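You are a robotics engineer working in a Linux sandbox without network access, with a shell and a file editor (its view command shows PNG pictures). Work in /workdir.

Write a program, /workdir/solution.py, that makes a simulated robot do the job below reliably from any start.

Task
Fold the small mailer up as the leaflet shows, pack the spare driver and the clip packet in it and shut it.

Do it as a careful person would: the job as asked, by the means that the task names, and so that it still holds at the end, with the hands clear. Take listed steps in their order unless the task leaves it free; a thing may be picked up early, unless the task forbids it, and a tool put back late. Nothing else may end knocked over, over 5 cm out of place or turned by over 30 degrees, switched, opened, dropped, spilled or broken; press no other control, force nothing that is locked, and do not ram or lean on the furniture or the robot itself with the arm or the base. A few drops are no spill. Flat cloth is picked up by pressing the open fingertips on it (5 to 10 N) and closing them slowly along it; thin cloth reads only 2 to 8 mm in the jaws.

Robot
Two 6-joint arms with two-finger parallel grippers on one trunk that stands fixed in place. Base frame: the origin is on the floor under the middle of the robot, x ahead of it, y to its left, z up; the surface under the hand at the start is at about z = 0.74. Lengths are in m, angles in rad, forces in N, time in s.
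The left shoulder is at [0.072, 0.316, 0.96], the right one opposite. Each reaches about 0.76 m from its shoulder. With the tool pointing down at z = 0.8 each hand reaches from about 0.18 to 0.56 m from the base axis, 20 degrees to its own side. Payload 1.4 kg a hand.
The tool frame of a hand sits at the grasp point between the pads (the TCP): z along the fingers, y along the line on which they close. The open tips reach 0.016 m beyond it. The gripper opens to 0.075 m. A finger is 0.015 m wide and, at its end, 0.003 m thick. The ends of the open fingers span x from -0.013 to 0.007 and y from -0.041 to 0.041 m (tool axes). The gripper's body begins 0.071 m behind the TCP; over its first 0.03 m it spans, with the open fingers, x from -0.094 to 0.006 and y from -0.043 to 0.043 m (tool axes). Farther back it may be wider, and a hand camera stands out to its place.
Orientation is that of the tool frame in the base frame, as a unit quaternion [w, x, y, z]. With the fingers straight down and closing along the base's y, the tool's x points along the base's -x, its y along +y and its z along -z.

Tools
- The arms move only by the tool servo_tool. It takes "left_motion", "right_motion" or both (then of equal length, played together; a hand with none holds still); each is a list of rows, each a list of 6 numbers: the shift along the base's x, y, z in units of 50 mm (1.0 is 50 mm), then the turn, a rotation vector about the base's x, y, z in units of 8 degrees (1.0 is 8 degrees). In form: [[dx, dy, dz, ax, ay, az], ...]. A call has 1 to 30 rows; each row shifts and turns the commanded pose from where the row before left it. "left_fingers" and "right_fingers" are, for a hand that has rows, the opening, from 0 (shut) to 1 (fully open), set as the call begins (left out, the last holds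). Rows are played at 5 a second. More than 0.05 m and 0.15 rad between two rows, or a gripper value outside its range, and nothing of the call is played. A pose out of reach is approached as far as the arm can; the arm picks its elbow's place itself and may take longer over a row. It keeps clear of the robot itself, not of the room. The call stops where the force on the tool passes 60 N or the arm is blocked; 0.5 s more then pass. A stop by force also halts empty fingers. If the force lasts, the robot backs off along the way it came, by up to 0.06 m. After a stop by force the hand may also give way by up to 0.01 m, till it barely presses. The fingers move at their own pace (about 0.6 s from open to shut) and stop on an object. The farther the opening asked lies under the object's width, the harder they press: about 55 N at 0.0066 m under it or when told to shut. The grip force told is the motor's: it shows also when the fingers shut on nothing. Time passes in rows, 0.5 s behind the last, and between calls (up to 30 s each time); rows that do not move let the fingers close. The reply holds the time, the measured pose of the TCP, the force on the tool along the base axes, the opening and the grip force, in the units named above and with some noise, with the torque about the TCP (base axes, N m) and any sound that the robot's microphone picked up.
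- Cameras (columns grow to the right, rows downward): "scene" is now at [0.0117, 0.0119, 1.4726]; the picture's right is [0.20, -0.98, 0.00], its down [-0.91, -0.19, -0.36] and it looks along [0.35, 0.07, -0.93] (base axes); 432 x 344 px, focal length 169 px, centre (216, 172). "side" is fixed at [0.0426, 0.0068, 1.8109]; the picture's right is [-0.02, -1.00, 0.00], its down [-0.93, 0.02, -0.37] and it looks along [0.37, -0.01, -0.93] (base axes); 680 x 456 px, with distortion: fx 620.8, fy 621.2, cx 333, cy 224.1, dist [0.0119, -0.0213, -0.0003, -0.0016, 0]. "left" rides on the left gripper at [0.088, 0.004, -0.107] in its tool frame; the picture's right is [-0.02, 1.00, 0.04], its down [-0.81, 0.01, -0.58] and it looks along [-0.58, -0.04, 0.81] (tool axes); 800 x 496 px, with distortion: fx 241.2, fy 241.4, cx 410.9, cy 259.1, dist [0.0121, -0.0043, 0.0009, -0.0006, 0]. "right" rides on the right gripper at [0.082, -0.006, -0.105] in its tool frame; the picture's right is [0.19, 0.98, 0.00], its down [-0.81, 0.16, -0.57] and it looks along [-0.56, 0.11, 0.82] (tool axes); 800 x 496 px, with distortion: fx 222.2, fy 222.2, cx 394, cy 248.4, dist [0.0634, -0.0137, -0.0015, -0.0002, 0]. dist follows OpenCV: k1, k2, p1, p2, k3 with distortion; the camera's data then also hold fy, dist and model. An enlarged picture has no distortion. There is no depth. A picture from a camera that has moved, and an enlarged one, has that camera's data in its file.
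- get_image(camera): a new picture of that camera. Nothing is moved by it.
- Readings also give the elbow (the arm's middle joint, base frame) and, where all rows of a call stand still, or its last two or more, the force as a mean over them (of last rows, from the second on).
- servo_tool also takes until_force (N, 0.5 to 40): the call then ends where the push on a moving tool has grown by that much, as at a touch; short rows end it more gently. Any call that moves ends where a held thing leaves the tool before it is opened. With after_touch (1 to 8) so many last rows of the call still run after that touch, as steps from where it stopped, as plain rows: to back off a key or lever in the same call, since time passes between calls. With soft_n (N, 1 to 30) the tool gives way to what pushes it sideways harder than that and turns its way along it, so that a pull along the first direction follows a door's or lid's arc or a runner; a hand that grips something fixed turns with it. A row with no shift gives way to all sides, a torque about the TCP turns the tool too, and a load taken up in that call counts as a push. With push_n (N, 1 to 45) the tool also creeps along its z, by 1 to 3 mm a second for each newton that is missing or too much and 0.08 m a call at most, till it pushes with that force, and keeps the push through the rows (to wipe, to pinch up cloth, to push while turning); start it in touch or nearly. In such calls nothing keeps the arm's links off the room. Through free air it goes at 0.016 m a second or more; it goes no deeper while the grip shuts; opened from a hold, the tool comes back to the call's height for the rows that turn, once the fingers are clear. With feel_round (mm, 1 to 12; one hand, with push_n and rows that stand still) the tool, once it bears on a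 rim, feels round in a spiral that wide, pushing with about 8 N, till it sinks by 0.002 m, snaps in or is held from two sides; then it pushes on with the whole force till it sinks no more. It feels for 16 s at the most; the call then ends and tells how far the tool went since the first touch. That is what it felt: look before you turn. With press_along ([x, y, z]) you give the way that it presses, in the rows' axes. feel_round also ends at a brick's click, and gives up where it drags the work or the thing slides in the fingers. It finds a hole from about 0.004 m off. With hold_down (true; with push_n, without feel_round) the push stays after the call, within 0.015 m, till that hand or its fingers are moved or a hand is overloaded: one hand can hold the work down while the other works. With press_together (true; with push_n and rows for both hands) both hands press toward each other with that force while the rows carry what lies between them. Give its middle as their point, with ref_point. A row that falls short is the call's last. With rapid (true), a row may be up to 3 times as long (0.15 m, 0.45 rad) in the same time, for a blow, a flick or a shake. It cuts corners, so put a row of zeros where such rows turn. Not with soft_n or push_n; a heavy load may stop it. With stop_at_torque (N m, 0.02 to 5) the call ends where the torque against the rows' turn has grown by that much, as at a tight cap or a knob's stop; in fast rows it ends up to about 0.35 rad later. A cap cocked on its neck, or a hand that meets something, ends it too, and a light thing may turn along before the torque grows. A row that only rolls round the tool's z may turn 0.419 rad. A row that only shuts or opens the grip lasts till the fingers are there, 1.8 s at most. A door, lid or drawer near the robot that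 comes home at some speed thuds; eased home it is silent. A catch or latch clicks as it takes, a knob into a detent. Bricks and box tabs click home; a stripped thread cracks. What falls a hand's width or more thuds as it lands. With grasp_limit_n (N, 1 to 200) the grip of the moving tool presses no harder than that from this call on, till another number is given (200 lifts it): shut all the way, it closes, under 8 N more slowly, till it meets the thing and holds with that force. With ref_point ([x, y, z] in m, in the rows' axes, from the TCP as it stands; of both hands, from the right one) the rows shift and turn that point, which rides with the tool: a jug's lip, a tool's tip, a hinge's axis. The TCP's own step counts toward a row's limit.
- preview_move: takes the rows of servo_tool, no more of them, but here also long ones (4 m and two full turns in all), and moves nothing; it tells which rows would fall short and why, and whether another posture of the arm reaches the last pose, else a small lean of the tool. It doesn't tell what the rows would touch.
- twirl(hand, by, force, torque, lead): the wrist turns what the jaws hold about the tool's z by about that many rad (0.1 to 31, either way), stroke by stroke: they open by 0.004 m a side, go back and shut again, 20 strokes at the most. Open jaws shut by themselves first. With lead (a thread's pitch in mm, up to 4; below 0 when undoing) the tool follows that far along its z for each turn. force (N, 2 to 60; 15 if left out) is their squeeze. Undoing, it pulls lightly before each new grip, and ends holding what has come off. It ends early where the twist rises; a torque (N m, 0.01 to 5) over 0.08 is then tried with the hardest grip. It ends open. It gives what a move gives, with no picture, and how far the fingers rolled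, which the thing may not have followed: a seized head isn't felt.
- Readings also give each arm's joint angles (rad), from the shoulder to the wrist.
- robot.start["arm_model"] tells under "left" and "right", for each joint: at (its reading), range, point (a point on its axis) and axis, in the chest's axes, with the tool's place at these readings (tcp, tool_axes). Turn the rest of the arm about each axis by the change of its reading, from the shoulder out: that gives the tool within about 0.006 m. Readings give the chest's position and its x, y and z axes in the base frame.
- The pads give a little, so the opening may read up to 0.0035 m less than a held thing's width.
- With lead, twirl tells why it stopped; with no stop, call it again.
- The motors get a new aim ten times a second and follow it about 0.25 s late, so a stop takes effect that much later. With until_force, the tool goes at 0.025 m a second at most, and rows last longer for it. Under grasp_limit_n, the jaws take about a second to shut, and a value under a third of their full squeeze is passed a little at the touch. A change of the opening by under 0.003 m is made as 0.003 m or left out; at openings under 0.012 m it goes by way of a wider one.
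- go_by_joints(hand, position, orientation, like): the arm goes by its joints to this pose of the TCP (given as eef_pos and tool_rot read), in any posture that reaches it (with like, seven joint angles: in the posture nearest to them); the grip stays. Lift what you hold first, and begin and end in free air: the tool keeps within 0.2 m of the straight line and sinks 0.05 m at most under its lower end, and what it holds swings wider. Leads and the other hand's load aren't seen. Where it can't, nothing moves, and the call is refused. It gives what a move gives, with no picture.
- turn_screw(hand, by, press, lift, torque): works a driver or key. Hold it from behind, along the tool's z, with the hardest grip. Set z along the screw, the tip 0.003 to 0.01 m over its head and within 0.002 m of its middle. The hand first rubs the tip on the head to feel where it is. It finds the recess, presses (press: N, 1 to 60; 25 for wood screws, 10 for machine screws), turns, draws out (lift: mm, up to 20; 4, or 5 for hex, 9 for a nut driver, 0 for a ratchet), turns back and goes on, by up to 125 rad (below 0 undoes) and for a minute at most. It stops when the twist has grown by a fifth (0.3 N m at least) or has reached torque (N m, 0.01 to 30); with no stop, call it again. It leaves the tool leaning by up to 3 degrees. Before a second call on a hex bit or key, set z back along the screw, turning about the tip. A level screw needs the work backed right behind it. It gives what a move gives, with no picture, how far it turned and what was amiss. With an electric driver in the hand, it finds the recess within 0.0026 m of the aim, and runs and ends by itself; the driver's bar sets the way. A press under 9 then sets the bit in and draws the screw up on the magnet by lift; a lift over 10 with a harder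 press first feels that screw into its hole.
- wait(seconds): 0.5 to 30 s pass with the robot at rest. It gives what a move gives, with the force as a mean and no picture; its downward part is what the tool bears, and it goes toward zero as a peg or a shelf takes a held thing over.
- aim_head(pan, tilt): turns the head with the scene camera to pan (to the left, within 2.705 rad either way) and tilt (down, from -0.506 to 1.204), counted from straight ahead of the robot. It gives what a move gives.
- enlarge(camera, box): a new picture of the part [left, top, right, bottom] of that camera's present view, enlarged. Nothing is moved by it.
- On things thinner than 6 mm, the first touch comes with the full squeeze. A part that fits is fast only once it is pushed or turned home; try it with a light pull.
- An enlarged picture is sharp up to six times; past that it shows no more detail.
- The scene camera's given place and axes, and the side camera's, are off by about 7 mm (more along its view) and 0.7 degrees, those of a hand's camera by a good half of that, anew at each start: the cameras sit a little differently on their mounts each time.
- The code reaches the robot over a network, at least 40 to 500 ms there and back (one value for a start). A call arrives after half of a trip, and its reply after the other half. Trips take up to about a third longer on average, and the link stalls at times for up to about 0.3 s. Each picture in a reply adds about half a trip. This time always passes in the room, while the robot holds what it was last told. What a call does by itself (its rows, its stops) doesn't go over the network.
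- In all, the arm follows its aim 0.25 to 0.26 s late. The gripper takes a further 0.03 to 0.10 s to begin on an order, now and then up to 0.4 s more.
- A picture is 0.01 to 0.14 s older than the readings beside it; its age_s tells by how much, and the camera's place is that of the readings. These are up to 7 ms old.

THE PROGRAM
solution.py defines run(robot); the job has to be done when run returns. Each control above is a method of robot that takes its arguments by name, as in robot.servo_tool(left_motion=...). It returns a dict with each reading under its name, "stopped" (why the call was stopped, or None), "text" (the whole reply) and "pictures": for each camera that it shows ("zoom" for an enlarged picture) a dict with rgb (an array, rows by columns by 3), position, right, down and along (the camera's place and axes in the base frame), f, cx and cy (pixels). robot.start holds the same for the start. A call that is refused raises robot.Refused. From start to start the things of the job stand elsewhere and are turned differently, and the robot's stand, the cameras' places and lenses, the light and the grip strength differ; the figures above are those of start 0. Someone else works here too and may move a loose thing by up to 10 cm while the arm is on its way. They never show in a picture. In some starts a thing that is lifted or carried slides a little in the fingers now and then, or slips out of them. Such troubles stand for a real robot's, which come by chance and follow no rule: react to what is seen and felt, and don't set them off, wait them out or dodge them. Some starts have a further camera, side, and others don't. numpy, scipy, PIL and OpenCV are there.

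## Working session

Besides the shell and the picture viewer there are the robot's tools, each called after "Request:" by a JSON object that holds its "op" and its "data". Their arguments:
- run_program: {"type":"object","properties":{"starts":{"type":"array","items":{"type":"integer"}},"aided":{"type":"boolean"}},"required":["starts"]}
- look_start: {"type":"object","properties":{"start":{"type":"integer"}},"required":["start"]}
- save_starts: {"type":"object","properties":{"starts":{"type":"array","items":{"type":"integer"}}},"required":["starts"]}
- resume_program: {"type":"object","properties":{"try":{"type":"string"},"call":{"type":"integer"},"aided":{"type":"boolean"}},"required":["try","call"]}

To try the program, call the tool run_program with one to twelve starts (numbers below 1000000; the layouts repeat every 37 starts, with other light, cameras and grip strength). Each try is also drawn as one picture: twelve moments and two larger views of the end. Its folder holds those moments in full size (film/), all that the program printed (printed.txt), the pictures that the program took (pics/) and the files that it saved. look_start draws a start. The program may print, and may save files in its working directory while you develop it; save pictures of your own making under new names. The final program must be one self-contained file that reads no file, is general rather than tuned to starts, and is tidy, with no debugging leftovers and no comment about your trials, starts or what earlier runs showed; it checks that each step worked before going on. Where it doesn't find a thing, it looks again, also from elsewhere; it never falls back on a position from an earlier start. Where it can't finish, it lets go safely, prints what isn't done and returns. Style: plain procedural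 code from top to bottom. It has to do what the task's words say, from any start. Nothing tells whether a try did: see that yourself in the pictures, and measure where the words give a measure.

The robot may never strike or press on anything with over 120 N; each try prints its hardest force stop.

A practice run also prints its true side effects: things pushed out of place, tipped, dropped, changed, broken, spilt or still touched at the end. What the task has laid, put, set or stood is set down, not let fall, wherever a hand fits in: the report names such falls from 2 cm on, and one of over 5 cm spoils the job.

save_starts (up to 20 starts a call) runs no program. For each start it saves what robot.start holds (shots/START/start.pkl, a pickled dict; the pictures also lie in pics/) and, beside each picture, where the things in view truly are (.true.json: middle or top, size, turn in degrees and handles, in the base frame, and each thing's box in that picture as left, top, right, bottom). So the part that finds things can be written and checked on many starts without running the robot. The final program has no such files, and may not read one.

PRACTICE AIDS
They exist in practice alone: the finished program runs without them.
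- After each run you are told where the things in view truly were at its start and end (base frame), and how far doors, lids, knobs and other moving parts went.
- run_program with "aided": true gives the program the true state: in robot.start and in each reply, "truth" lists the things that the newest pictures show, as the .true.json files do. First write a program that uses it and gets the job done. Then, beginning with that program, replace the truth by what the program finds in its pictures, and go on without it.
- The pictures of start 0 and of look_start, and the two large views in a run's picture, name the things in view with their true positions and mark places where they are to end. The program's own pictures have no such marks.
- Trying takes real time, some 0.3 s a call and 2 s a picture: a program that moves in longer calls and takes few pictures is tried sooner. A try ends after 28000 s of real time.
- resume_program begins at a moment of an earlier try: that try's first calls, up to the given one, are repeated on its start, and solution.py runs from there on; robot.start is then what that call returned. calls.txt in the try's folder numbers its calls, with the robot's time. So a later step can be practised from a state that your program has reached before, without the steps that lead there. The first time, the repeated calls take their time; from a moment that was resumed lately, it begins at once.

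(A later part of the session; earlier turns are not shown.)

```bash
cd /workdir; cat src/b_model.py src/c_see.py src/t_survey.py
```

```text
# ---------------------------------------------------------------- the mailer

def mailer_panels():
    """For each panel of the flat blank: its parent, a point on its crease, the direction away from the
    crease, and its corners."""
    halves = {
        'floor': (None, (0, 0), (0, 0), [(88.3, -51.5), (88.3, 51.5)]),
        'front': ('floor', (0, -51.5), (0, -1), [(84.8, -109.4), (84.8, -51)]),
        'back': ('floor', (0, 51.5), (0, 1), [(84.8, 51), (84.8, 109.4)]),
        'lid': ('back', (0, 109.4), (0, 1), [(77, 109), (77, 209)]),
        'tuck': ('lid', (0, 209), (0, 1), [(72.4, 208.5), (72.4, 242), (66, 254), (53, 260.7)])}
    sided = {
        'front ear': ('front', 84.8, [(84.3, -54.8), (132, -54.8), (132, -91), (106.8, -105.8), (84.3, -107.2)]),
        'back ear': ('back', 84.8, [(84.3, 54.8), (132, 54.8), (132, 91), (106.8, 105.8), (84.3, 107.2)]),
        'outer': ('floor', 88.3, [(87.8, -52.9), (146.4, -52.9), (146.4, 52.9), (87.8, 52.9)]),
        'top': ('outer', 146.4, [(145.4, -48.7), (154, -48.5), (154, 48.5), (145.4, 48.7)]),
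        'inner': ('top', 153, [(152.5, -48.5), (208.7, -45.6), (208.7, 45.6), (152.5, 48.5)]),
        'wing': ('lid', 77, [(76.5, 112.3), (92.6, 116.7), (110, 131.5), (125.9, 154.4), (125.9, 184.7), (76.5, 202.6)])}
    panels = {name: (parent, point, way, np.array(half + [(-x, y) for x, y in half[::-1]]))
              for name, (parent, point, way, half) in halves.items()}
    for (side, s), (name, (parent, x, corners)) in product(SIDE.items(), sided.items()):
        parent = parent if parent in halves else f'{side} {parent}'
        panels[f'{side} {name}'] = (parent, (-s * x, 0), (-s, 0), np.array(corners) * [-s, 1])
    return panels


PANELS = mailer_panels()
CARD = 1.5  # half of the card's thickness
HALF_OUTLINE = [
    (0, -98.3), (5.5, -99.8), (9.6, -103.9), (11.1, -109.4), (84.8, -109.4), (85, -107.2), (106.8, -105.8),
    (132.1, -91.2), (132.1, -58.8), (128, -54.8), (84.8, -54.8), (84.8, -51.5), (88.2, -51.5), (94, -52.9),
    (146.3, -52.9), (146.3, -48.7), (208.7, -45.6), (208.7, -10.2), (211.9, -7.8), (211.9, 7.8), (208.7, 10.2),
    (208.7, 45.6), (146.3, 48.7), (146.3, 52.9), (94, 52.9), (88.2, 51.5), (84.8, 51.5), (84.8, 54.8), (128, 54.8),
    (132.1, 58.8), (132.1, 91.2), (106.8, 105.8), (85, 107.2), (84.8, 109.4), (77, 109.4), (77, 112.3),
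    (85.5, 113.6), (92.6, 116.7), (101.4, 122.8), (110, 131.5), (120, 144.6), (125.9, 154.4), (125.9, 184.7),
    (77, 202.6), (77, 209), (72.4, 209), (72.4, 238.5), (71, 246.5), (66.2, 254), (58.7, 259.1), (50.7, 260.7)]
OUTLINE = np.array([(x, y, CARD) for x, y in HALF_OUTLINE] + [(-x, y, CARD) for x, y in HALF_OUTLINE[:0:-1]])
MIDDLE = np.array([0, 50, 0])  # of the flat blank


def panel_pose(name, folds):
    """Takes a point of a panel from its place in the flat blank to its place in the folded mailer."""
    parent, (x, y), (dx, dy), _ = PANELS[name]
    if parent is None:
        return np.eye(4)
    angle = folds.get(name, 0)
    return panel_pose(parent, folds) @ frame([x, y, 0], angle * dy, -angle * dx) @ pose([-x, -y, 0])


def on_panel(name, folds, point):
    """A point of a panel when so folded, and the direction in which a push folds it further."""
    T = panel_pose(name, folds)
    return apply(T, point), T[:3, 2]


def own(name):
    """The name of such a panel on the side that is being worked on."""
    return f'{who(L)} {name}'


# ---------------------------------------------------------------- cameras

GRID = 4  # mm per cell of a map of the table
AREA = (100, 900, -700, 700)  # what such a map covers: x from and to, y from and to
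HEAD_SPREAD = np.array([7, 7, 12, .012, .012, .012])


def given_pose(picture):
    u, _, vt = np.linalg.svd(np.c_[picture['right'], picture['down'], picture['along']])
    return pose(1000 * np.array(picture['position']), u @ vt)


def view_of(camera, picture):
    """A picture together with the transform from the base frame to its camera's frame."""
    if camera == 'scene':
        T = given_pose(picture) @ twist(S['head'])
    else:
        T = hand_pose(camera) @ inv(reading(camera)) @ given_pose(picture) @ twist(S['cal'][camera][16:])
    return dict(picture, camera=camera, rgb=picture['rgb'].astype(np.float32), base=inv(T))


def photo(camera):
    return view_of(camera, call('get_image', camera=camera)['pictures'][camera])


def pixels(view, Q):
    """Where points given in the camera's frame show in its picture."""
    z = np.maximum(Q[..., 2], 1)
    x, y = Q[..., 0] / z, Q[..., 1] / z
    if view.get('dist') is not None:
        k1, k2, p1, p2, k3 = view['dist']
        r = np.minimum(x * x + y * y, 4.5)
        g = 1 + r * (k1 + r * (k2 + r * k3))
        x, y = x * g + 2 * p1 * x * y + p2 * (r + 2 * x * x), y * g + p1 * (r + 2 * y * y) + 2 * p2 * x * y
    return np.stack([view['cx'] - .5 + view['f'] * x, view['cy'] - .5 + view.get('fy', view['f']) * y], -1)


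def close_up(points, border):
    """An enlarged picture from the scene camera that shows these points with a border round them."""
    scene = S['scene']
    Q = apply(scene['base'], points)
    uv = pixels(scene, Q)
    size = np.array(scene['rgb'].shape[1::-1])
    share = np.max((np.ptp(uv, axis=0) + 2 * border * scene['f'] / Q[:, 2].mean()) / size)
    half = np.clip(share, 1 / 6, .99) * size / 2
    middle = np.clip((uv.min(0) + uv.max(0)) / 2, half, size - half)
    box = np.r_[middle - half, middle + half].round().astype(int).tolist()
    return view_of('scene', call('enlarge', camera='scene', box=box)['pictures']['zoom'])


def sample(image, uv):
    return map_coordinates(image, [uv[..., 1], uv[..., 0]], order=1, mode='nearest')


def blur(image, sigma):
    return cv2.GaussianBlur(image.astype(np.float32), (0, 0), sigma)


def morph(mask, operation, size):
    return cv2.morphologyEx(mask.astype(np.uint8), operation, np.ones((size, size), np.uint8))


def map_points(area=AREA, cell=GRID, height=0):
    """A grid of points on a level plane at a height over the table: rows along x, columns along y."""
    x, y = np.meshgrid(np.arange(*area[:2], cell), np.arange(*area[2:], cell), indexing='ij')
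    return np.dstack([x, y, np.full(x.shape, S['table'] + height)])


def colours_at(view, points):
    """The colours that a picture shows at a grid of points; black where they are out of view."""
    uv = pixels(view, apply(view['base'], points)).astype(np.float32)
    return cv2.remap(view['rgb'], np.clip(uv, -9, 9999), None, cv2.INTER_LINEAR)


def footprint(box):
    """The cells of the table's map that the flat blank covers when it lies at box."""
    cells = (apply(box, OUTLINE)[:, 1::-1] - [AREA[2], AREA[0]]) / GRID
    shape = (AREA[1] - AREA[0]) // GRID, (AREA[3] - AREA[2]) // GRID
    return cv2.fillPoly(np.zeros(shape, np.uint8), [np.round(cells).astype(np.int32)], 1)


# ---------------------------------------------------------------- the flat blank and the table

def search_blank(view, yaws):
    """Where the blank's brown shape fits a picture best, and how well, up to 1."""
    top = colours_at(view, map_points()) + 4
    warmth = np.log(top[..., 0] / top[..., 2])
    seen = top.min(2) > 4
    cool = np.percentile(warmth[50:150, 75:275][seen[50:150, 75:275]], 25)
    warmth = np.where(seen, np.clip(warmth - cool, .15, .6), .25).astype(np.float32)
    best = 0, None
    for yaw in yaws:
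        box = frame([AREA[0] + 240, AREA[2] + 240, S['table']], rz=yaw) @ pose(-MIDDLE)
        inside = footprint(box)[:120, :120].astype(np.float32)
        ring = morph(inside, cv2.MORPH_DILATE, 11) - inside
        score = cv2.matchTemplate(warmth, inside / inside.sum() - ring / ring.sum(), cv2.TM_CCORR) / .45
        if score.max() > best[0]:
            i, j = np.unravel_index(score.argmax(), score.shape)
            best = score.max(), pose([i * GRID, j * GRID, 0]) @ box
    return best


def outline_samples():
    """Points along the blank's outline and its two slots, with the outward directions there."""
    slots = [np.array([(x - 2.35, -10.9, CARD), (x - 2.35, 10.9, CARD), (x + 2.35, 10.9, CARD), (x + 2.35, -10.9, CARD)])
             for x in (-81.6, 81.6)]
    points, normals = [], []
    for loop in [OUTLINE] + slots:
        for a, b in zip(loop, np.roll(loop, -1, 0)):
            n = int(norm(b - a) / 4)
            if norm(b - a) >= 5 and abs(a[0] + b[0]) < 420:
                points += [a + (b - a) * (k + .5) / n for k in range(n)]
                normals += [np.cross(b - a, [0, 0, 1]) / norm(b - a)] * n
    return np.array(points), np.array(normals)


def find_edges(view, M, warmth, hidden, reach):
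    """Outline points, the pixels within reach of them where the brown ends, and the normals there."""
    points, normals = outline_samples()
    Q = apply(M, points)
    uv = pixels(view, Q)
    along = pixels(view, apply(M, points + .1 * np.cross([0, 0, 1], normals))) - uv
    across = along[:, ::-1] * [1, -1] / (norm(along, axis=1)[:, None] + 1e-12)
    scale = np.sum(across * (pixels(view, apply(M, points + normals)) - uv), 1)
    across *= np.sign(scale)[:, None]
    offsets = np.arange(-reach, reach + .01, .5)
    lines = uv[:, None] + offsets[:, None] * across[:, None]
    drop = sample(warmth, lines - across[:, None]) - sample(warmth, lines + across[:, None])
    k = np.clip(drop.argmax(1), 1, len(offsets) - 2)
    before, peak, after = (drop[np.arange(len(k)), k + d] for d in (-1, 0, 1))
    fine = np.clip((before - after) / np.minimum(before - 2 * peak + after, -1e-6) / 4, -.5, .5)
    found = uv + (offsets[k] + fine)[:, None] * across
    narrow = (abs(points[:, 0]) < 131) & (abs(points[:, 1]) < 56)
    good = ((uv > 4) & (uv < np.array(warmth.shape[::-1]) - 5)).all(1) & (norm(Q[:, :2], axis=1) < 1.9 * Q[:, 2])
    good &= (~narrow | (abs(scale) > 1.5) & (reach < 6)) & (peak > 9) & (sample(hidden, found) < .1)
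    return points[good], found[good], across[good]


def fit_blank(view, box):
    """Fit the blank's outline to a picture. Gives its pose in the camera's frame and a weight matrix for
    errors of that pose, or None if the outline isn't there."""
    warmth, light = blur(view['rgb'][..., 0] - view['rgb'][..., 2], .8), blur(view['rgb'].mean(2), 1)
    dark = light < .55 * np.median(light[warmth > .7 * np.percentile(warmth, 97)])
    hidden = morph(morph(dark, cv2.MORPH_OPEN, 7), cv2.MORPH_DILATE, 9).astype(np.float32)
    M = view['base'] @ box
    units = np.array([10, 10, 10, .01, .01, .01])

    def misses(x):
        return np.sum((pixels(view, apply(twist(x * units) @ M, points)) - found) * across, 1)

    for reach in (30, 20, 12, 6, 3, 2.5):
        points, found, across = find_edges(view, M, warmth, hidden, reach)
        if len(points) < 50:
            return None
        damping = np.repeat([reach / 3, .1], 3)
        fit = least_squares(lambda x: np.r_[misses(x), damping * x], np.zeros(6), loss='cauchy',
                            f_scale=max(.4, reach / 6))
        M = twist(fit.x * units) @ M
    left_over = misses(np.zeros(6))
    if np.median(abs(left_over)) > .45:
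        return None
    J = np.array([(misses(d * 1e-3) - left_over) / 1e-3 for d in np.eye(6)]).T / units
    covariance = inv(J.T @ J + 1e-6 * np.eye(6)) + np.diag([.2] * 3 + [.0008] * 3) ** 2
    return M, np.linalg.cholesky(inv(covariance)).T


def learn_colours(view, box):
    """Note how the table and the card look to this camera."""
    top, inside = colours_at(view, map_points()), footprint(box)
    ring = morph(inside, cv2.MORPH_DILATE, 21) > morph(inside, cv2.MORPH_DILATE, 7)
    core = morph(inside, cv2.MORPH_ERODE, 5) > 0
    S['colours'][view['camera']] = [np.median(top[part & (top.min(2) > 0)], 0) for part in (ring, core)]


def find_blank():
    """Find the flat blank with the scene camera. Returns the sighting, for the calibration."""
    for pan in (None, .3, -.3, 0):
        if pan is not None:
            stand_by(WIDE, 180)
            call('aim_head', pan=pan, tilt=1.0)
        S['scene'] = photo('scene')
        score, box = search_blank(S['scene'], range(0, 360, 4))
        if score < .4:
            continue
        view = close_up(apply(box, OUTLINE), 40)
        fit = fit_blank(view, box)
        if fit:
            seen = inv(view['base']) @ fit[0]
            eye, middle = inv(view['base'])[:3, 3], apply(seen, MIDDLE)
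            middle = eye + (middle - eye) * (S['table'] - eye[2]) / (middle[2] - eye[2])
            S['box'] = frame(middle, rz=bearing(seen[:, 0])) @ pose(-MIDDLE)
            learn_colours(view, S['box'])
            return {'camera': 'scene', 'mount': given_pose(view), 'fit': fit}
    raise RuntimeError('the flat mailer was not found')


def table_mask(top):
    """The cells of a map that have the table's colour."""
    ratio = np.log((blur(top, .7) + 4) / (S['colours']['scene'][0] + 4))
    return (np.ptp(ratio, axis=2) < .11) & (abs(ratio.mean(2)) < .35)


def find_table_edge():
    """The table's near edge, as a and b in x = a + b y."""
    top = colours_at(close_up(map_points((150, 460, -450, 460), 150).reshape(-1, 3), 0), map_points())
    table, light = table_mask(top).astype(np.float32), np.log(top.mean(2) + 4)
    a, b, y = np.meshgrid(np.arange(150, 480, 2.), np.arange(-.4, .4, .01), np.arange(-400, 401, 8), indexing='ij')
    uv = np.stack([y - AREA[2], a + b * y - AREA[0]], -1) / GRID
    step = np.clip(sample(light, uv + [0, 1]) - sample(light, uv - [0, 1]), 0, .3)
    score = (step * sample(table, uv + [0, 3]) * sample(table, uv + [0, 10])).sum(2)
    return a[..., 0].flat[score.argmax()], b[..., 0].flat[score.argmax()]


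def behind_edge(points):
    """How far points lie from the table's near edge."""
    a, b = S['edge']
    return (points[..., 0] - a - b * points[..., 1]) / np.hypot(1, b)


# ---------------------------------------------------------------- calibration

WIDE = (150, 580, 250)  # a place for the hands that leaves the whole table in view


def fingertip_marks(opening):
    return np.array([[5.5, s * (opening / 2 + 1), 15] for s in (-1, 1)])


def find_fingertips(view, mount, opening):
    """The pixels of both dark fingertips in a hand's picture, or None if their ground isn't plain."""
    light, tips = blur(view['rgb'].mean(2), .7), []
    for mark in fingertip_marks(opening):
        tip, shank = pixels(view, apply(inv(mount), [mark, mark - [5, -np.sign(mark[1]), 15]]))
        along = (tip - shank) / norm(tip - shank) * view['f'] / 250
        grid = (tip + np.arange(-30, 22, .25)[:, None, None] * along
                + np.arange(-24, 24, .25)[:, None] * [along[1], -along[0]])
        patch = sample(light, grid)
        finger, ground = np.percentile(patch[:60], 8), np.median(patch[130:])
        labels = cv2.connectedComponents((patch < (finger + ground) / 2).astype(np.uint8))[1]
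        if ground - finger < 20 or patch[170:].std() > 12 or not labels[0].any():
            return None
        i, j = np.nonzero(labels == np.bincount(labels[0][labels[0] > 0]).argmax())
        tips.append(grid[i.max(), j[i >= i.max() - 4]].mean(0))
    return np.array(tips)


def sight_blank(h, search):
    """What a hand's camera sees of the blank, as a list of one sighting or none."""
    view = photo(h)
    mount = inv(reading(h)) @ given_pose(view)
    tips = find_fingertips(view, mount, gap(h))
    if tips is not None:
        S['tips'][h].append({'pixels': tips, 'view': dict(view, rgb=None), 'mount': mount, 'gap': gap(h)})
    box = search_blank(view, bearing(S['box'][:, 0]) + np.arange(-12, 13, 3))[1] if search else S['box']
    fit = None if box is None else fit_blank(view, box)
    if not fit:
        return []
    if search:
        learn_colours(dict(view, base=fit[0] @ inv(S['box'])), S['box'])
    return [{'camera': h, 'mount': mount, 'fit': fit, 'posture': posture(h, reading(h))}]


def calibrate(sightings):
    """Fit the errors of both arms and all cameras to these sightings of the blank and to earlier ones."""
    S['rounds'].append((S['box'], sightings))

    def unpack(x):
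        boxes = [pose([20 * u, 20 * v, 741 + 10 * x[50] - box[2, 3]]) @ box @ frame(rz=3 * w)
                 for (box, _), (u, v, w) in zip(S['rounds'], x[51:].reshape(-1, 3))]
        return {L: CAL_MEAN + x[:22] * CAL_SPREAD, R: CAL_MEAN + x[22:44] * CAL_SPREAD}, x[44:50] * HEAD_SPREAD, boxes

    def misses(x):
        cal, head, boxes = unpack(x)
        out = [x]
        for box, (_, seen) in zip(boxes, S['rounds']):
            for one in seen:
                h, (M, weight) = one['camera'], one['fit']
                if h == 'scene':
                    camera = one['mount'] @ twist(head)
                else:
                    camera = true_pose(h, *one['posture'], cal[h]) @ one['mount'] @ twist(cal[h][16:])
                D = inv(camera) @ box @ inv(M)
                miss = weight @ np.r_[D[:3, 3], D[2, 1], D[0, 2], D[1, 0]]
                out.append(miss / (1 + miss @ miss / tolerance ** 2) ** .25)
        for h, tips in S['tips'].items():
            for last in tips[-1:]:
                marks = apply(inv(last['mount'] @ twist(cal[h][16:])), fingertip_marks(last['gap']))
                out.append((pixels(last['view'], marks) - np.median([t['pixels'] for t in tips], 0)).ravel() / .4)
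        return np.concatenate(out)

    x = np.zeros(51 + 3 * len(S['rounds']))
    for tolerance in (1000, 4):
        x = least_squares(misses, x, max_nfev=5, method='trf', x_scale=10).x
    S['cal'], S['head'], boxes = unpack(x)
    S['box'], S['table'] = boxes[-1], boxes[-1][2, 3]
    S['scene'] = view_of('scene', S['scene'])


def calibrate_roughly():
    """Look at the blank from well above, wherever it lies."""
    stand_by()
    sightings = [find_blank()]
    middle = apply(S['box'], MIDDLE)
    for h, s in SIDE.items():
        sightings += sight_blank(h, True)
        y = np.clip(s * middle[1] + 60, 70, 260)
        facing = np.clip(bearing([300 - middle[0], y + 40 - s * middle[1]]) % 360, 110, 180)
        for x, z, turned, lean in ((370, 130, -35, 0), (370, 100, 35, 0), (400, 110, 0, 20)):
            way = at([x, s * y, S['table'] + z], s * (facing + turned), lean * cos(facing), s * lean * sin(facing))
            go({h: swing_to(h, way)}, still=1)
            trim(h)
            sightings += sight_blank(h, True)
        stand_by()
    calibrate(sightings)


def calibrate_closely():
    """Look at the blank in its working place, from postures like those of the work."""
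    sightings = [find_blank()]
    poses = [((-30, 60, 90), 150, 10, 0), ((-10, 70, 50), 150, 0, 70), ((20, 40, 60), 145, 45, 80),
             ((20, 50, 60), 100, 35, 0), ((30, 50, 60), 185, 35, 0), ((40, 40, 60), 125, 50, -80),
             ((-10, 70, 50), 150, 0, -70)]
    middle = apply(S['box'], MIDDLE)
    for h, s in SIDE.items():
        seen = sight_blank(h, True)
        for (x, y, z), side, lean, roll in poses:
            way = at(middle + [x, s * y, z], s * (side - roll), lean * cos(side), s * lean * sin(side))
            go({h: swing_to(h, way)}, still=1)
            trim(h)
            seen += sight_blank(h, False)
        stand_by()
        if len(seen) < 4:
            raise RuntimeError(f"the {h} hand's camera doesn't make out the mailer")
        sightings += seen
    calibrate(sightings)
import pickle,json,glob,sys,time
for f in ('a_arm','b_model','c_see'): exec(open(f'/workdir/src/{f}.py').read())
np.set_printoptions(precision=1,suppress=True,linewidth=200)
def truth_of(s):
    T={}
    for f in glob.glob(f'/workdir/shots/{s}/pics/*.true.json'):
        for t in json.load(open(f))['things']: T[t['name']]=t
    return T
def load(s):
    st=pickle.load(open(f'/workdir/shots/{s}/start.pkl','rb'))
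    S.update(reply=st,head=np.zeros(6),table=741,cal={h:CAL_MEAN for h in SIDE},colours={},flip=False); S['cmd']={h:reading(h) for h in SIDE}
    S['scene']=view_of('scene',st['pictures']['scene']); return st
def close_up(p,b): return S['scene']
if __name__=='__main__':
  for s in range(37):
    st=load(s); T=truth_of(s)['small mailer']; t=time.time()
    sc,box=search_blank(S['scene'],range(0,360,4)); learn_colours(S['scene'],box)
    e=max(norm(chain(h,np.delete(st[h+'_joint angles'],2)-[0,0,0,0,np.pi/2,0])[0][:3,3]-reading(h)[:3,3]) for h in SIDE)
    print(s,'%.2f'%sc,box[:2,3]-1000*np.array(T['centre'][:2]),round((bearing(box[:,0])-T['yaw']+180)%360-180),'edge %.0f %.2f'%find_table_edge(),end=' | ' if s%2==0 else '\n')
  print(time.time()-t)
```

```bash
cd /workdir; cat dev/steps.py
```

```text
def up(T,z): return pose([0,0,z/1000],np.eye(3))@T
def press(h,T,F):
    act(h,[slide(T,30),slide(T,7)]); act(h,[T,(T,[0,0,-3])],step=.006); act(h,[(T,[0,0,-f]) for f in (F/3,F*2/3,F)],step=.015); S['held']=T,F; retruth()
def unpress(h,z=40):
    T,F=S['held']
    act(h,[(T,[0,0,-f]) for f in (F*2/3,F/3,3)],step=.02)
    act(h,[(T,[0,0,3]),up(slide(T,z-10),10)],step=.012); retruth()
def pry(h,p,d,cam,g,top,N=12,D=34,side=0):
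    d=np.array(d); s=np.sign(d@[sind(cam),-cosd(cam)]); e=np.array([cosd(cam),sind(cam)])*side
    def f(l,z,w=0,F=0,n=0): return (at([*p,z],cam,*(d*l+e),(0,-s*(g+w)/2,0)),[*(-d*n),-F],(0,-s*g*(.5 if l<2 else .2),0))
    S['at']={who(h):(0,-s*g/2*(-1 if S.get('flip') else 1),0)}
    act(h,[f(3,70),f(3,10)],jaws=min(75,g+11),grasp_limit_n=200)
    act(h,[f(3,1),f(3,1,0,5)],step=.006)
    act(h,[f(3,1,0,5)],jaws=g,rest=1)
    act(h,[f(3,1,0,D/2),f(3,1,0,D)],step=.015)
    act(h,[f(3,1,0,D,N/3)],jaws=0,grasp_limit_n=N,rest=3)
    for a in np.linspace(0,top,5)[1:]:
        act(h,[f(3-b,1,0,D,N/3) for b in (a-top/8,a)],step=.01)
    show(h)
    call('wait',seconds=2)
    act(h,[f(3-a,1,0,D/2)],jaws=min(75,g+12),grasp_limit_n=200)
    act(h,[f(3-a,1,12),f(8-a,25,12),f(0,80)],step=.02); show(h); retruth(); S['at']={}
def turn(goal):
    T=at([-68,-53,36],180,-25,0); B=S['B']
    act(R,at([-100,-330,150],180,0,-10))
    act(L,up(T,50),jaws=40); act(L,T); act(L,T,jaws=0,grasp_limit_n=15,rest=4); show(L)
    a=rvec(goal[:3,:3]@B[:3,:3].T)
    act(L,[inv(B)@pose(B[:3,3]*(1-t)+t*goal[:3,3],rot(a*t)@B[:3,:3])@T for t in np.linspace(0,1,17)[1:]],rest=1)
    STATE['B']=S['B']=goal; show(L)
    act(L,T,jaws=40,grasp_limit_n=200,rest=1); act(L,up(T,60)); show(L); retruth()
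def aside(h): act(h,at([-190*SIDE[h],-30,120],270,-20*SIDE[h],-20))
def nm(n): return n+('R' if S.get('flip') else 'L')
EAR={-1:((210,-5,-38),(200,-15,-38),(220,-35,-30),(255,-48,-18),(265,-55,-13)),1:((243,-52,2),(243,-53,7),(245,-55,8),(270,-55,-22),(270,-55,-30))}
def ears():
    act(R,at([30,-5,100],0,25,-12),at([-170,-110,110],240,-25,-25),jaws=0,ojaws=0)
    press(R,at([25,0,2],0,25,-12),18)
    for n,s,w in (('fear',-1,'front'),('bear',1,'back')):
        def f(a,k=1,r=35):
            A={w:np.interp(a,[-50,0,90,135],[82,87,87,84]),n+'L':a}
            return at(on(n+'L',A,-84.8-r,s*(51.5+11),-5),*[np.interp(a,[-40,0,45,90,135],v) for v in zip(*EAR[s])]),normal(n+'L',A)*1.5*k
        act(L,[at([x,s*y,z],*((210,-10,-30) if s<0 else (260,-52,-5))) for x,y,z in ((-160,90,40),(-135,102,25),(-110,98,12))])
        for a in (0,45,90,135):
            dry(**{nm(n):a}); act(L,[f(a-30),f(a-15),f(a)],step=.012); show(L); need(nm(n),a-22)
        dry(**{nm(n):148}); act(L,f(147+4*s,1.3),step=.012); call('wait',seconds=5); show(L)
        act(L,[f(a,0) for a in (130,110,85,65)]+[at([-160,0,40],270,-50,-15)],step=.02); dry(**{nm(n):86}); show(L)
def nudge_front():
    f=lambda x,y,z=45:at([x,y,z],180,-25,-20)
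    act(L,[at([-190,-90,100],225,-25,-20),f(-150,-100),f(-70,-100),f(-70,-75)],jaws=0); act(L,[f(-70,-58),(f(-70,-55),[0,1.5,0])],step=.008); show(L)
    act(L,[f(-70,-100),f(-150,-100),at([-190,-90,100],225,-25,-20)])
def nudge():
    f=lambda a,x=-114:at(on('wingL',{'back':a},x,168,-7),270,-55,-15)
    act(L,[at([-190,0,110],270,-45,-15),f(52,-170),f(52)]); act(L,[f(70),(f(93),[0,-1,0])],step=.015); show(L); dry(back=86); act(L,[f(72),f(72,-180)]); show(L)
def lift():
    def f(x,z,l,F=0): return at([x,-22,z],270,-l,0,(0,2,0)),np.array([.5,0,.8])*F
    act(L,[f(-240,50,40),f(-230,4,54)],jaws=0); act(L,[f(-204,1,54)],step=.012); show(L)
    act(L,[f(x,z,l,1) for x,z,l in ((-198,15,56),(-187,35,60),(-172,55,62),(-152,75,62),(-125,90,62),(-95,97,55))],step=.01); show(L); need(nm('outer'),50)
    call('wait',seconds=4); dry(**{nm('outer'):35,nm('inner'):20})
    act(L,[f(x,z,l) for x,z,l in ((-125,90,55),(-200,55,65))]); show(L)
def crease():
    def f(o,e,out=0):
        p=on('outerL',{'outerL':o},-146.4,-15,0)+out*np.array([-cosd(e),0,sind(e)])
        return pose(p/1000,ry(np.radians(e-90)))@at([0,0,0],270,0,-28)
    o,e=35,55
    act(L,[f(o,e-20,90),f(o,e,80)],jaws=36); act(L,f(o,e),step=.015)
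    act(L,f(o,e),jaws=0,rest=2); show(L)
    act(L,[f(o,e) for o,e in ((33,70),(30,85),(24,100),(17,113))],step=.008); show(L)
    call('wait',seconds=6); show(L)
    act(L,[f(24,100),f(32,90)],step=.008)
    act(L,f(32,90),jaws=30,rest=1); act(L,f(32,88,80)); show(L); dry(**{nm('outer'):32,nm('inner'):15,nm('top'):45}); retruth()
def rollpose(x,z,l,g=44,F=(0,0,0)):
    T=at([0,0,0],270,0,-28,(0,g/2,0)); return pose([x/1000,-.004,z/1000],ry(-np.radians(l)))@T,np.array(F),(0,-g/2,0)
def hold():
    T=at([38,0,2],345,25,-20); act(R,slide(T,100),jaws=0); press(R,T,18)
def roll():
    f=rollpose; sg=-1 if S.get('flip') else 1; S['at']={who(L):(0,22*sg,0)}
    act(L,[f(-190,110,30),f(-175,20,66),f(-135,12,68),f(-124,21,66,F=(.5,0,.5)),f(-110,35,60,F=(1,0,0))],jaws=44,step=.012); show(L); dry(**{nm('outer'):90,nm('inner'):90,nm('top'):90}); need(nm('outer'),45)
    act(L,[f(-89,40,50,F=(2,0,0)),f(-89,40,30,F=(2,0,0)),f(-89,38,22,F=(1.5,0,-2))],step=.008); show(L)
    act(L,[f(-89,30,16,F=(1.5,0,-2)),f(-89,24,12,F=(1.5,0,-3)),f(-89.5,7,7,F=(1,0,-3))],step=.008); show(L); S['at']={}
    act(L,f(-89.5,7,1,32,F=(.5,0,-1)),jaws=32,rest=1)
    act(L,f(-89.8,9,-1,26),jaws=0,grasp_limit_n=30,rest=3); show(L)
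    for l in (9,0,8,0,7,0):
        g=S['r'][who(L)+'_finger_gap']*1000
        if g<9.3 and l: break
        act(L,f(-89.8,9,l,max(g-6,9.6)),astep=.05,rest=1,jaws=0,grasp_limit_n=30 if g>15 else 50); show(L)
    act(L,f(-89.8,9,-2,9.6,F=(2,0,-10)),rest=1); show(L)
    act(L,f(-90,10,6,10),jaws=55,grasp_limit_n=200,rest=2); show(L)
    act(L,pose([0,-.02,0],np.eye(3))@f(-90,90,10,10)[0])
def seat():
    T=at([-84,-3,62],200,-10,-25)
    act(L,up(T,30),jaws=0); act(L,[up(T,6),T,(T,[0,0,-6]),(T,[0,0,-14])],step=.008,rest=2); show(L)
    act(L,[(T,[0,0,-4]),up(T,10),up(T,40)],step=.015); show(L)
def slide(T,d): return T@pose([0,0,-d/1000],np.eye(3))
GRIP=at([-52,51.5,105],0,-55,0)
def grip():
    H=mirror(GRIP); act(R,[at([190,0,170],230,40,-10),slide(H,120)],jaws=40); act(R,H,step=.02); act(R,H,jaws=0,rest=2); show(R)
TUCK=((290,-70,-20),(290,-55,-12),(280,-40,-20),(270,-30,-45),(260,-25,-55))
def tuck():
    H=mirror(GRIP)
    def pt(a,z=-4): return on('tuck',{'back':90,'tuck':a},-20,209+35,z)
    def f(a,k=1,z=-4): return at(pt(a,z),*[np.interp(a,[10,45,90,135,170],v) for v in zip(*TUCK)]),normal('tuck',{'back':90,'tuck':a})*4*k
    def g(a,k=1): return H,-f(a,k)[1],ap(inv(H),pt(a)/1000)*1000-[0,0,16]
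    act(L,[at([-140,0,230],280,-55,-20),up(f(5,0,-12)[0],45)],jaws=0); act(L,f(5,0,-12),step=.02)
    for a in (30,60,90,120,150,175):
        dry(tuck=a); act(L,[f(a-b) for b in (20,10,0)],[g(a-b) for b in (20,10,0)],step=.012); show(L,R)
    call('wait',seconds=5); show(L,R); snap((0,40,100),.5); dry(tuck=100)
    act(L,[f(a,0) for a in (160,140,120,100,80,60)],H,step=.02); show(L,R)
    act(L,at([-140,0,230],280,-55,-20))
def flap(n,x,y,cam,lx,F):
    H=mirror(GRIP); s=1 if cam==0 else -1; k=n if n=='tuck' else nm('wing')
    def pt(a,z=-4): return on(n,{'back':90,n:a},x,y,z)
    def f(a,k=1,z=-4): return at(pt(a,z),cam,lx,0,(0,39*s,0)),normal(n,{'back':90,n:a})*F*k,(0,39*s,0)
    def g(a,k=1): return H,-f(a,k)[1],ap(inv(H),pt(a)/1000)*1000-[0,0,16]
    act(L,[slide(f(0,0,-15)[0],60)],jaws=75); act(L,f(0,0,-15),step=.02)
    for a in (30,60,90,120,150):
        dry(**{k:a+20}); act(L,[f(a-b) for b in (20,10,0)],[g(a-b) for b in (20,10,0)],step=.012); show(L,R)
    P=at(pt(180,0)-[0,3,0],cam,lx,0); dry(**{k:180})
    for w in (60,45,30,15): act(L,(at(pt(150+(75-w)/4),cam,lx,0,(0,(w/2+1.5)*s,0)),f(150)[1]),g(150),jaws=w)
    show(L,R); act(L,P,H,jaws=0,rest=2); show(L,R)
    call('wait',seconds=4); show(L); dry(**{k:100})
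    return P
def overfold(h,f,s):
    for F in (6,8,10,12,14,16,18):
        p=tip(who(h)); a=np.degrees(np.arctan2(p[2],s*p[1]-51.5))+1
        if a>145.5: break
        act(h,f(a+4,F),step=.012,rest=2); show(h)
    call('wait',seconds=5); show(h)
def back():
    act(R,at([60,10,80],180,0,-40),jaws=0)
    press(R,at([60,10,2],180,0,-40,(0,-2,0)),18)
    fork=lambda p,l:at(p,180,0,l,(0,37.5,0))
    act(L,[fork([20,290,50],60),fork([20,272,8],69)],jaws=75)
    act(L,[fork([20,235,3],69),(fork([20,200,4],69),[0,-1,0]),(fork([20,180,6],69),[0,-1.5,.5])],step=.012)
    def g(a,k=1): B={'back':a}; return fork(on('back',B,20,178,-1.5),np.interp(a,[15,75],[69,38])),normal('back',B)*k*1.5
    act(L,[g(a) for a in np.arange(7.5,76,7.5)],step=.015); show(L); need('back',55); dry(back=32)
    call('wait',seconds=2)
    act(L,[g(a,0) for a in (60,45,33)]+[fork(on('back',{'back':33},20,280,-1.5),60)],step=.025); show(L)
    unpress(R,20)
    press(R,at([55,-100,2],170,0,-52,(0,-2,0)),22)
    def f(a,F):
        r=np.interp(a,[40,90,130],[105,60,54]); B={'back':a}; return at(on('back',B,40,51.5+r,-2.5),180,0,np.interp(a,[90,145],[62,45]),(0,-2,0)),normal('back',B)*F*50/r
    act(L,[at([40,260,60],180,0,62),f(25,0)],jaws=0)
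    for a in (60,100,140):
        dry(back=a); act(L,[f(b-2,b/30) for b in (a-30,a-20,a-10,a)],step=.015); show(L)
    dry(back=150); act(L,f(140,5)); overfold(L,f,1); dry(back=87)
    act(L,[f(a,0) for a in (145,130,110,90,70,55)],step=.02); show(L)
    unpress(R,60)
    act(L,[at([20,200,120],180,0,40),at([-100,200,200],180,0,10)])
def front():
    pry(R,(40,-47),(0,-1),180,62.4,34,side=10); dry(front=12)
    act(R,at([48,-190,70],180,0,-50),jaws=0); act(L,[at([-190,160,140],180,-10,0),at([-170,0,100],180,-22,0),at([-15,8,50],180,-24,-7)])
    press(L,at([-15,15,2],180,-24,-7),32)
    def f(a,k=1):
        B={'front':a}; return at(on('front',B,48,-51.5-45,-2.5),180,np.interp(a,[60,120],[0,11]),np.interp(a,[15,45,120,160],[-54,-62,-58,-43]),(0,2,0)),normal('front',B)*k
    act(R,[at([48,-130,3],180,0,-54),at([48,-105,1],180,0,-54)],step=.015)
    for G in (((25,3),(45,4.5),(65,4.7)),((90,4.7),(110,4.7),(130,5),(140,5.5))):
        dry(front=G[-1][0]); act(R,[f(a-d,F) for a,F in G for d in (9,0)],step=.012); show(R); need('front',G[-1][0]-15)
    overfold(R,f,-1)
    act(R,[f(a,0) for a in (145,130,110,90,70,55)]+[at([30,-150,80],180,0,-50)],step=.02); show(R); dry(front=87,back=78)
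    S['held']=at([-15,15,2],180,-24,6),20; act(L,(S['held'][0],[0,0,-20]),step=.015); show(L); unpress(L,60)
def need(k,v):
    if 'DRY' not in globals() and tang()[k]<v: log('FAILED',k,tang()[k]); snap((0,0,40),.5); raise SystemExit
def swing(T,a):
    M=panel('lid',{'back':90,'lid':a})@inv(panel('lid',{'back':90})); M[:3,3]/=1000; return M@T
def both(P,**k): return act(L,P,mirror(P),**k)
def bend():
    P=at([-47,50,105],0,-55,0)
    for a in (27,54):
        dry(lid=a); both([(swing(P,a-b),[0,0,-3]) for b in (18,9,0)],step=.012); show(L,R)
    call('wait',seconds=5); both([swing(P,a) for a in (45,35,24)],step=.012); dry(lid=24); show(L)
    Q=swing(pose([0,-.028,0],np.eye(3))@P,24)
    both(Q,jaws=75,ojaws=75,step=.01,rest=1); dry(wingL=103,wingR=103); show(L); both(slide(Q,90),step=.012); show(L)
def shut():
    def f(a,g,F=0,t=None):
        A={'back':90,'lid':a}; return pose(on('lid',A,0,209-29,-1.5)/1000,rx(np.radians(np.interp(a,[25,60],[2,24]) if t is None else t)))@at([0,0,0],180,-15,0,(0,g/2,0)),[0,0,-F]
    aside(R); act(L,at([-120,-10,170],200,-30,-5),jaws=44); act(L,[up(f(25,44)[0],40)]); act(L,f(25,44,.5),step=.015); show(L)
    dry(lid=50); act(L,[f(a,44,1.3) for a in (35,42,50)],step=.01,rest=1); show(L)
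    act(L,f(52,34,2.5),jaws=34,rest=1); show(L)
    dry(lid=68,tuck=110); act(L,[f(a,34,3) for a in (58,64,72)],step=.006,rest=1); show(L)
    for F in (4,5,6,8):
        if tip(L)[2]<ap(f(72,34)[0],[0,0,.0175])[2]*1000+2: break
        act(L,f(72,34,F),rest=1); show(L)
    snap((0,0,60),.5)
    for g,t in ((39,14),(50,5),(75,5)): act(L,f(74,g,2.5,t),jaws=g); show(L)
    dry(lid=90,tuck=100); act(L,[f(80,75,3,5),f(90,75,3,5),f(91,75,8,5),f(91,75,14,5)],step=.008,rest=2); show(L); call('wait',seconds=5); show(L)
    act(L,[f(90,75,4,5),f(88,75,0,5),up(f(88,75,0,5)[0],15)],step=.012); show(L); act(L,up(f(88,75,0,5)[0],100),step=.012); show(L)
    aside(L); show(L)
```

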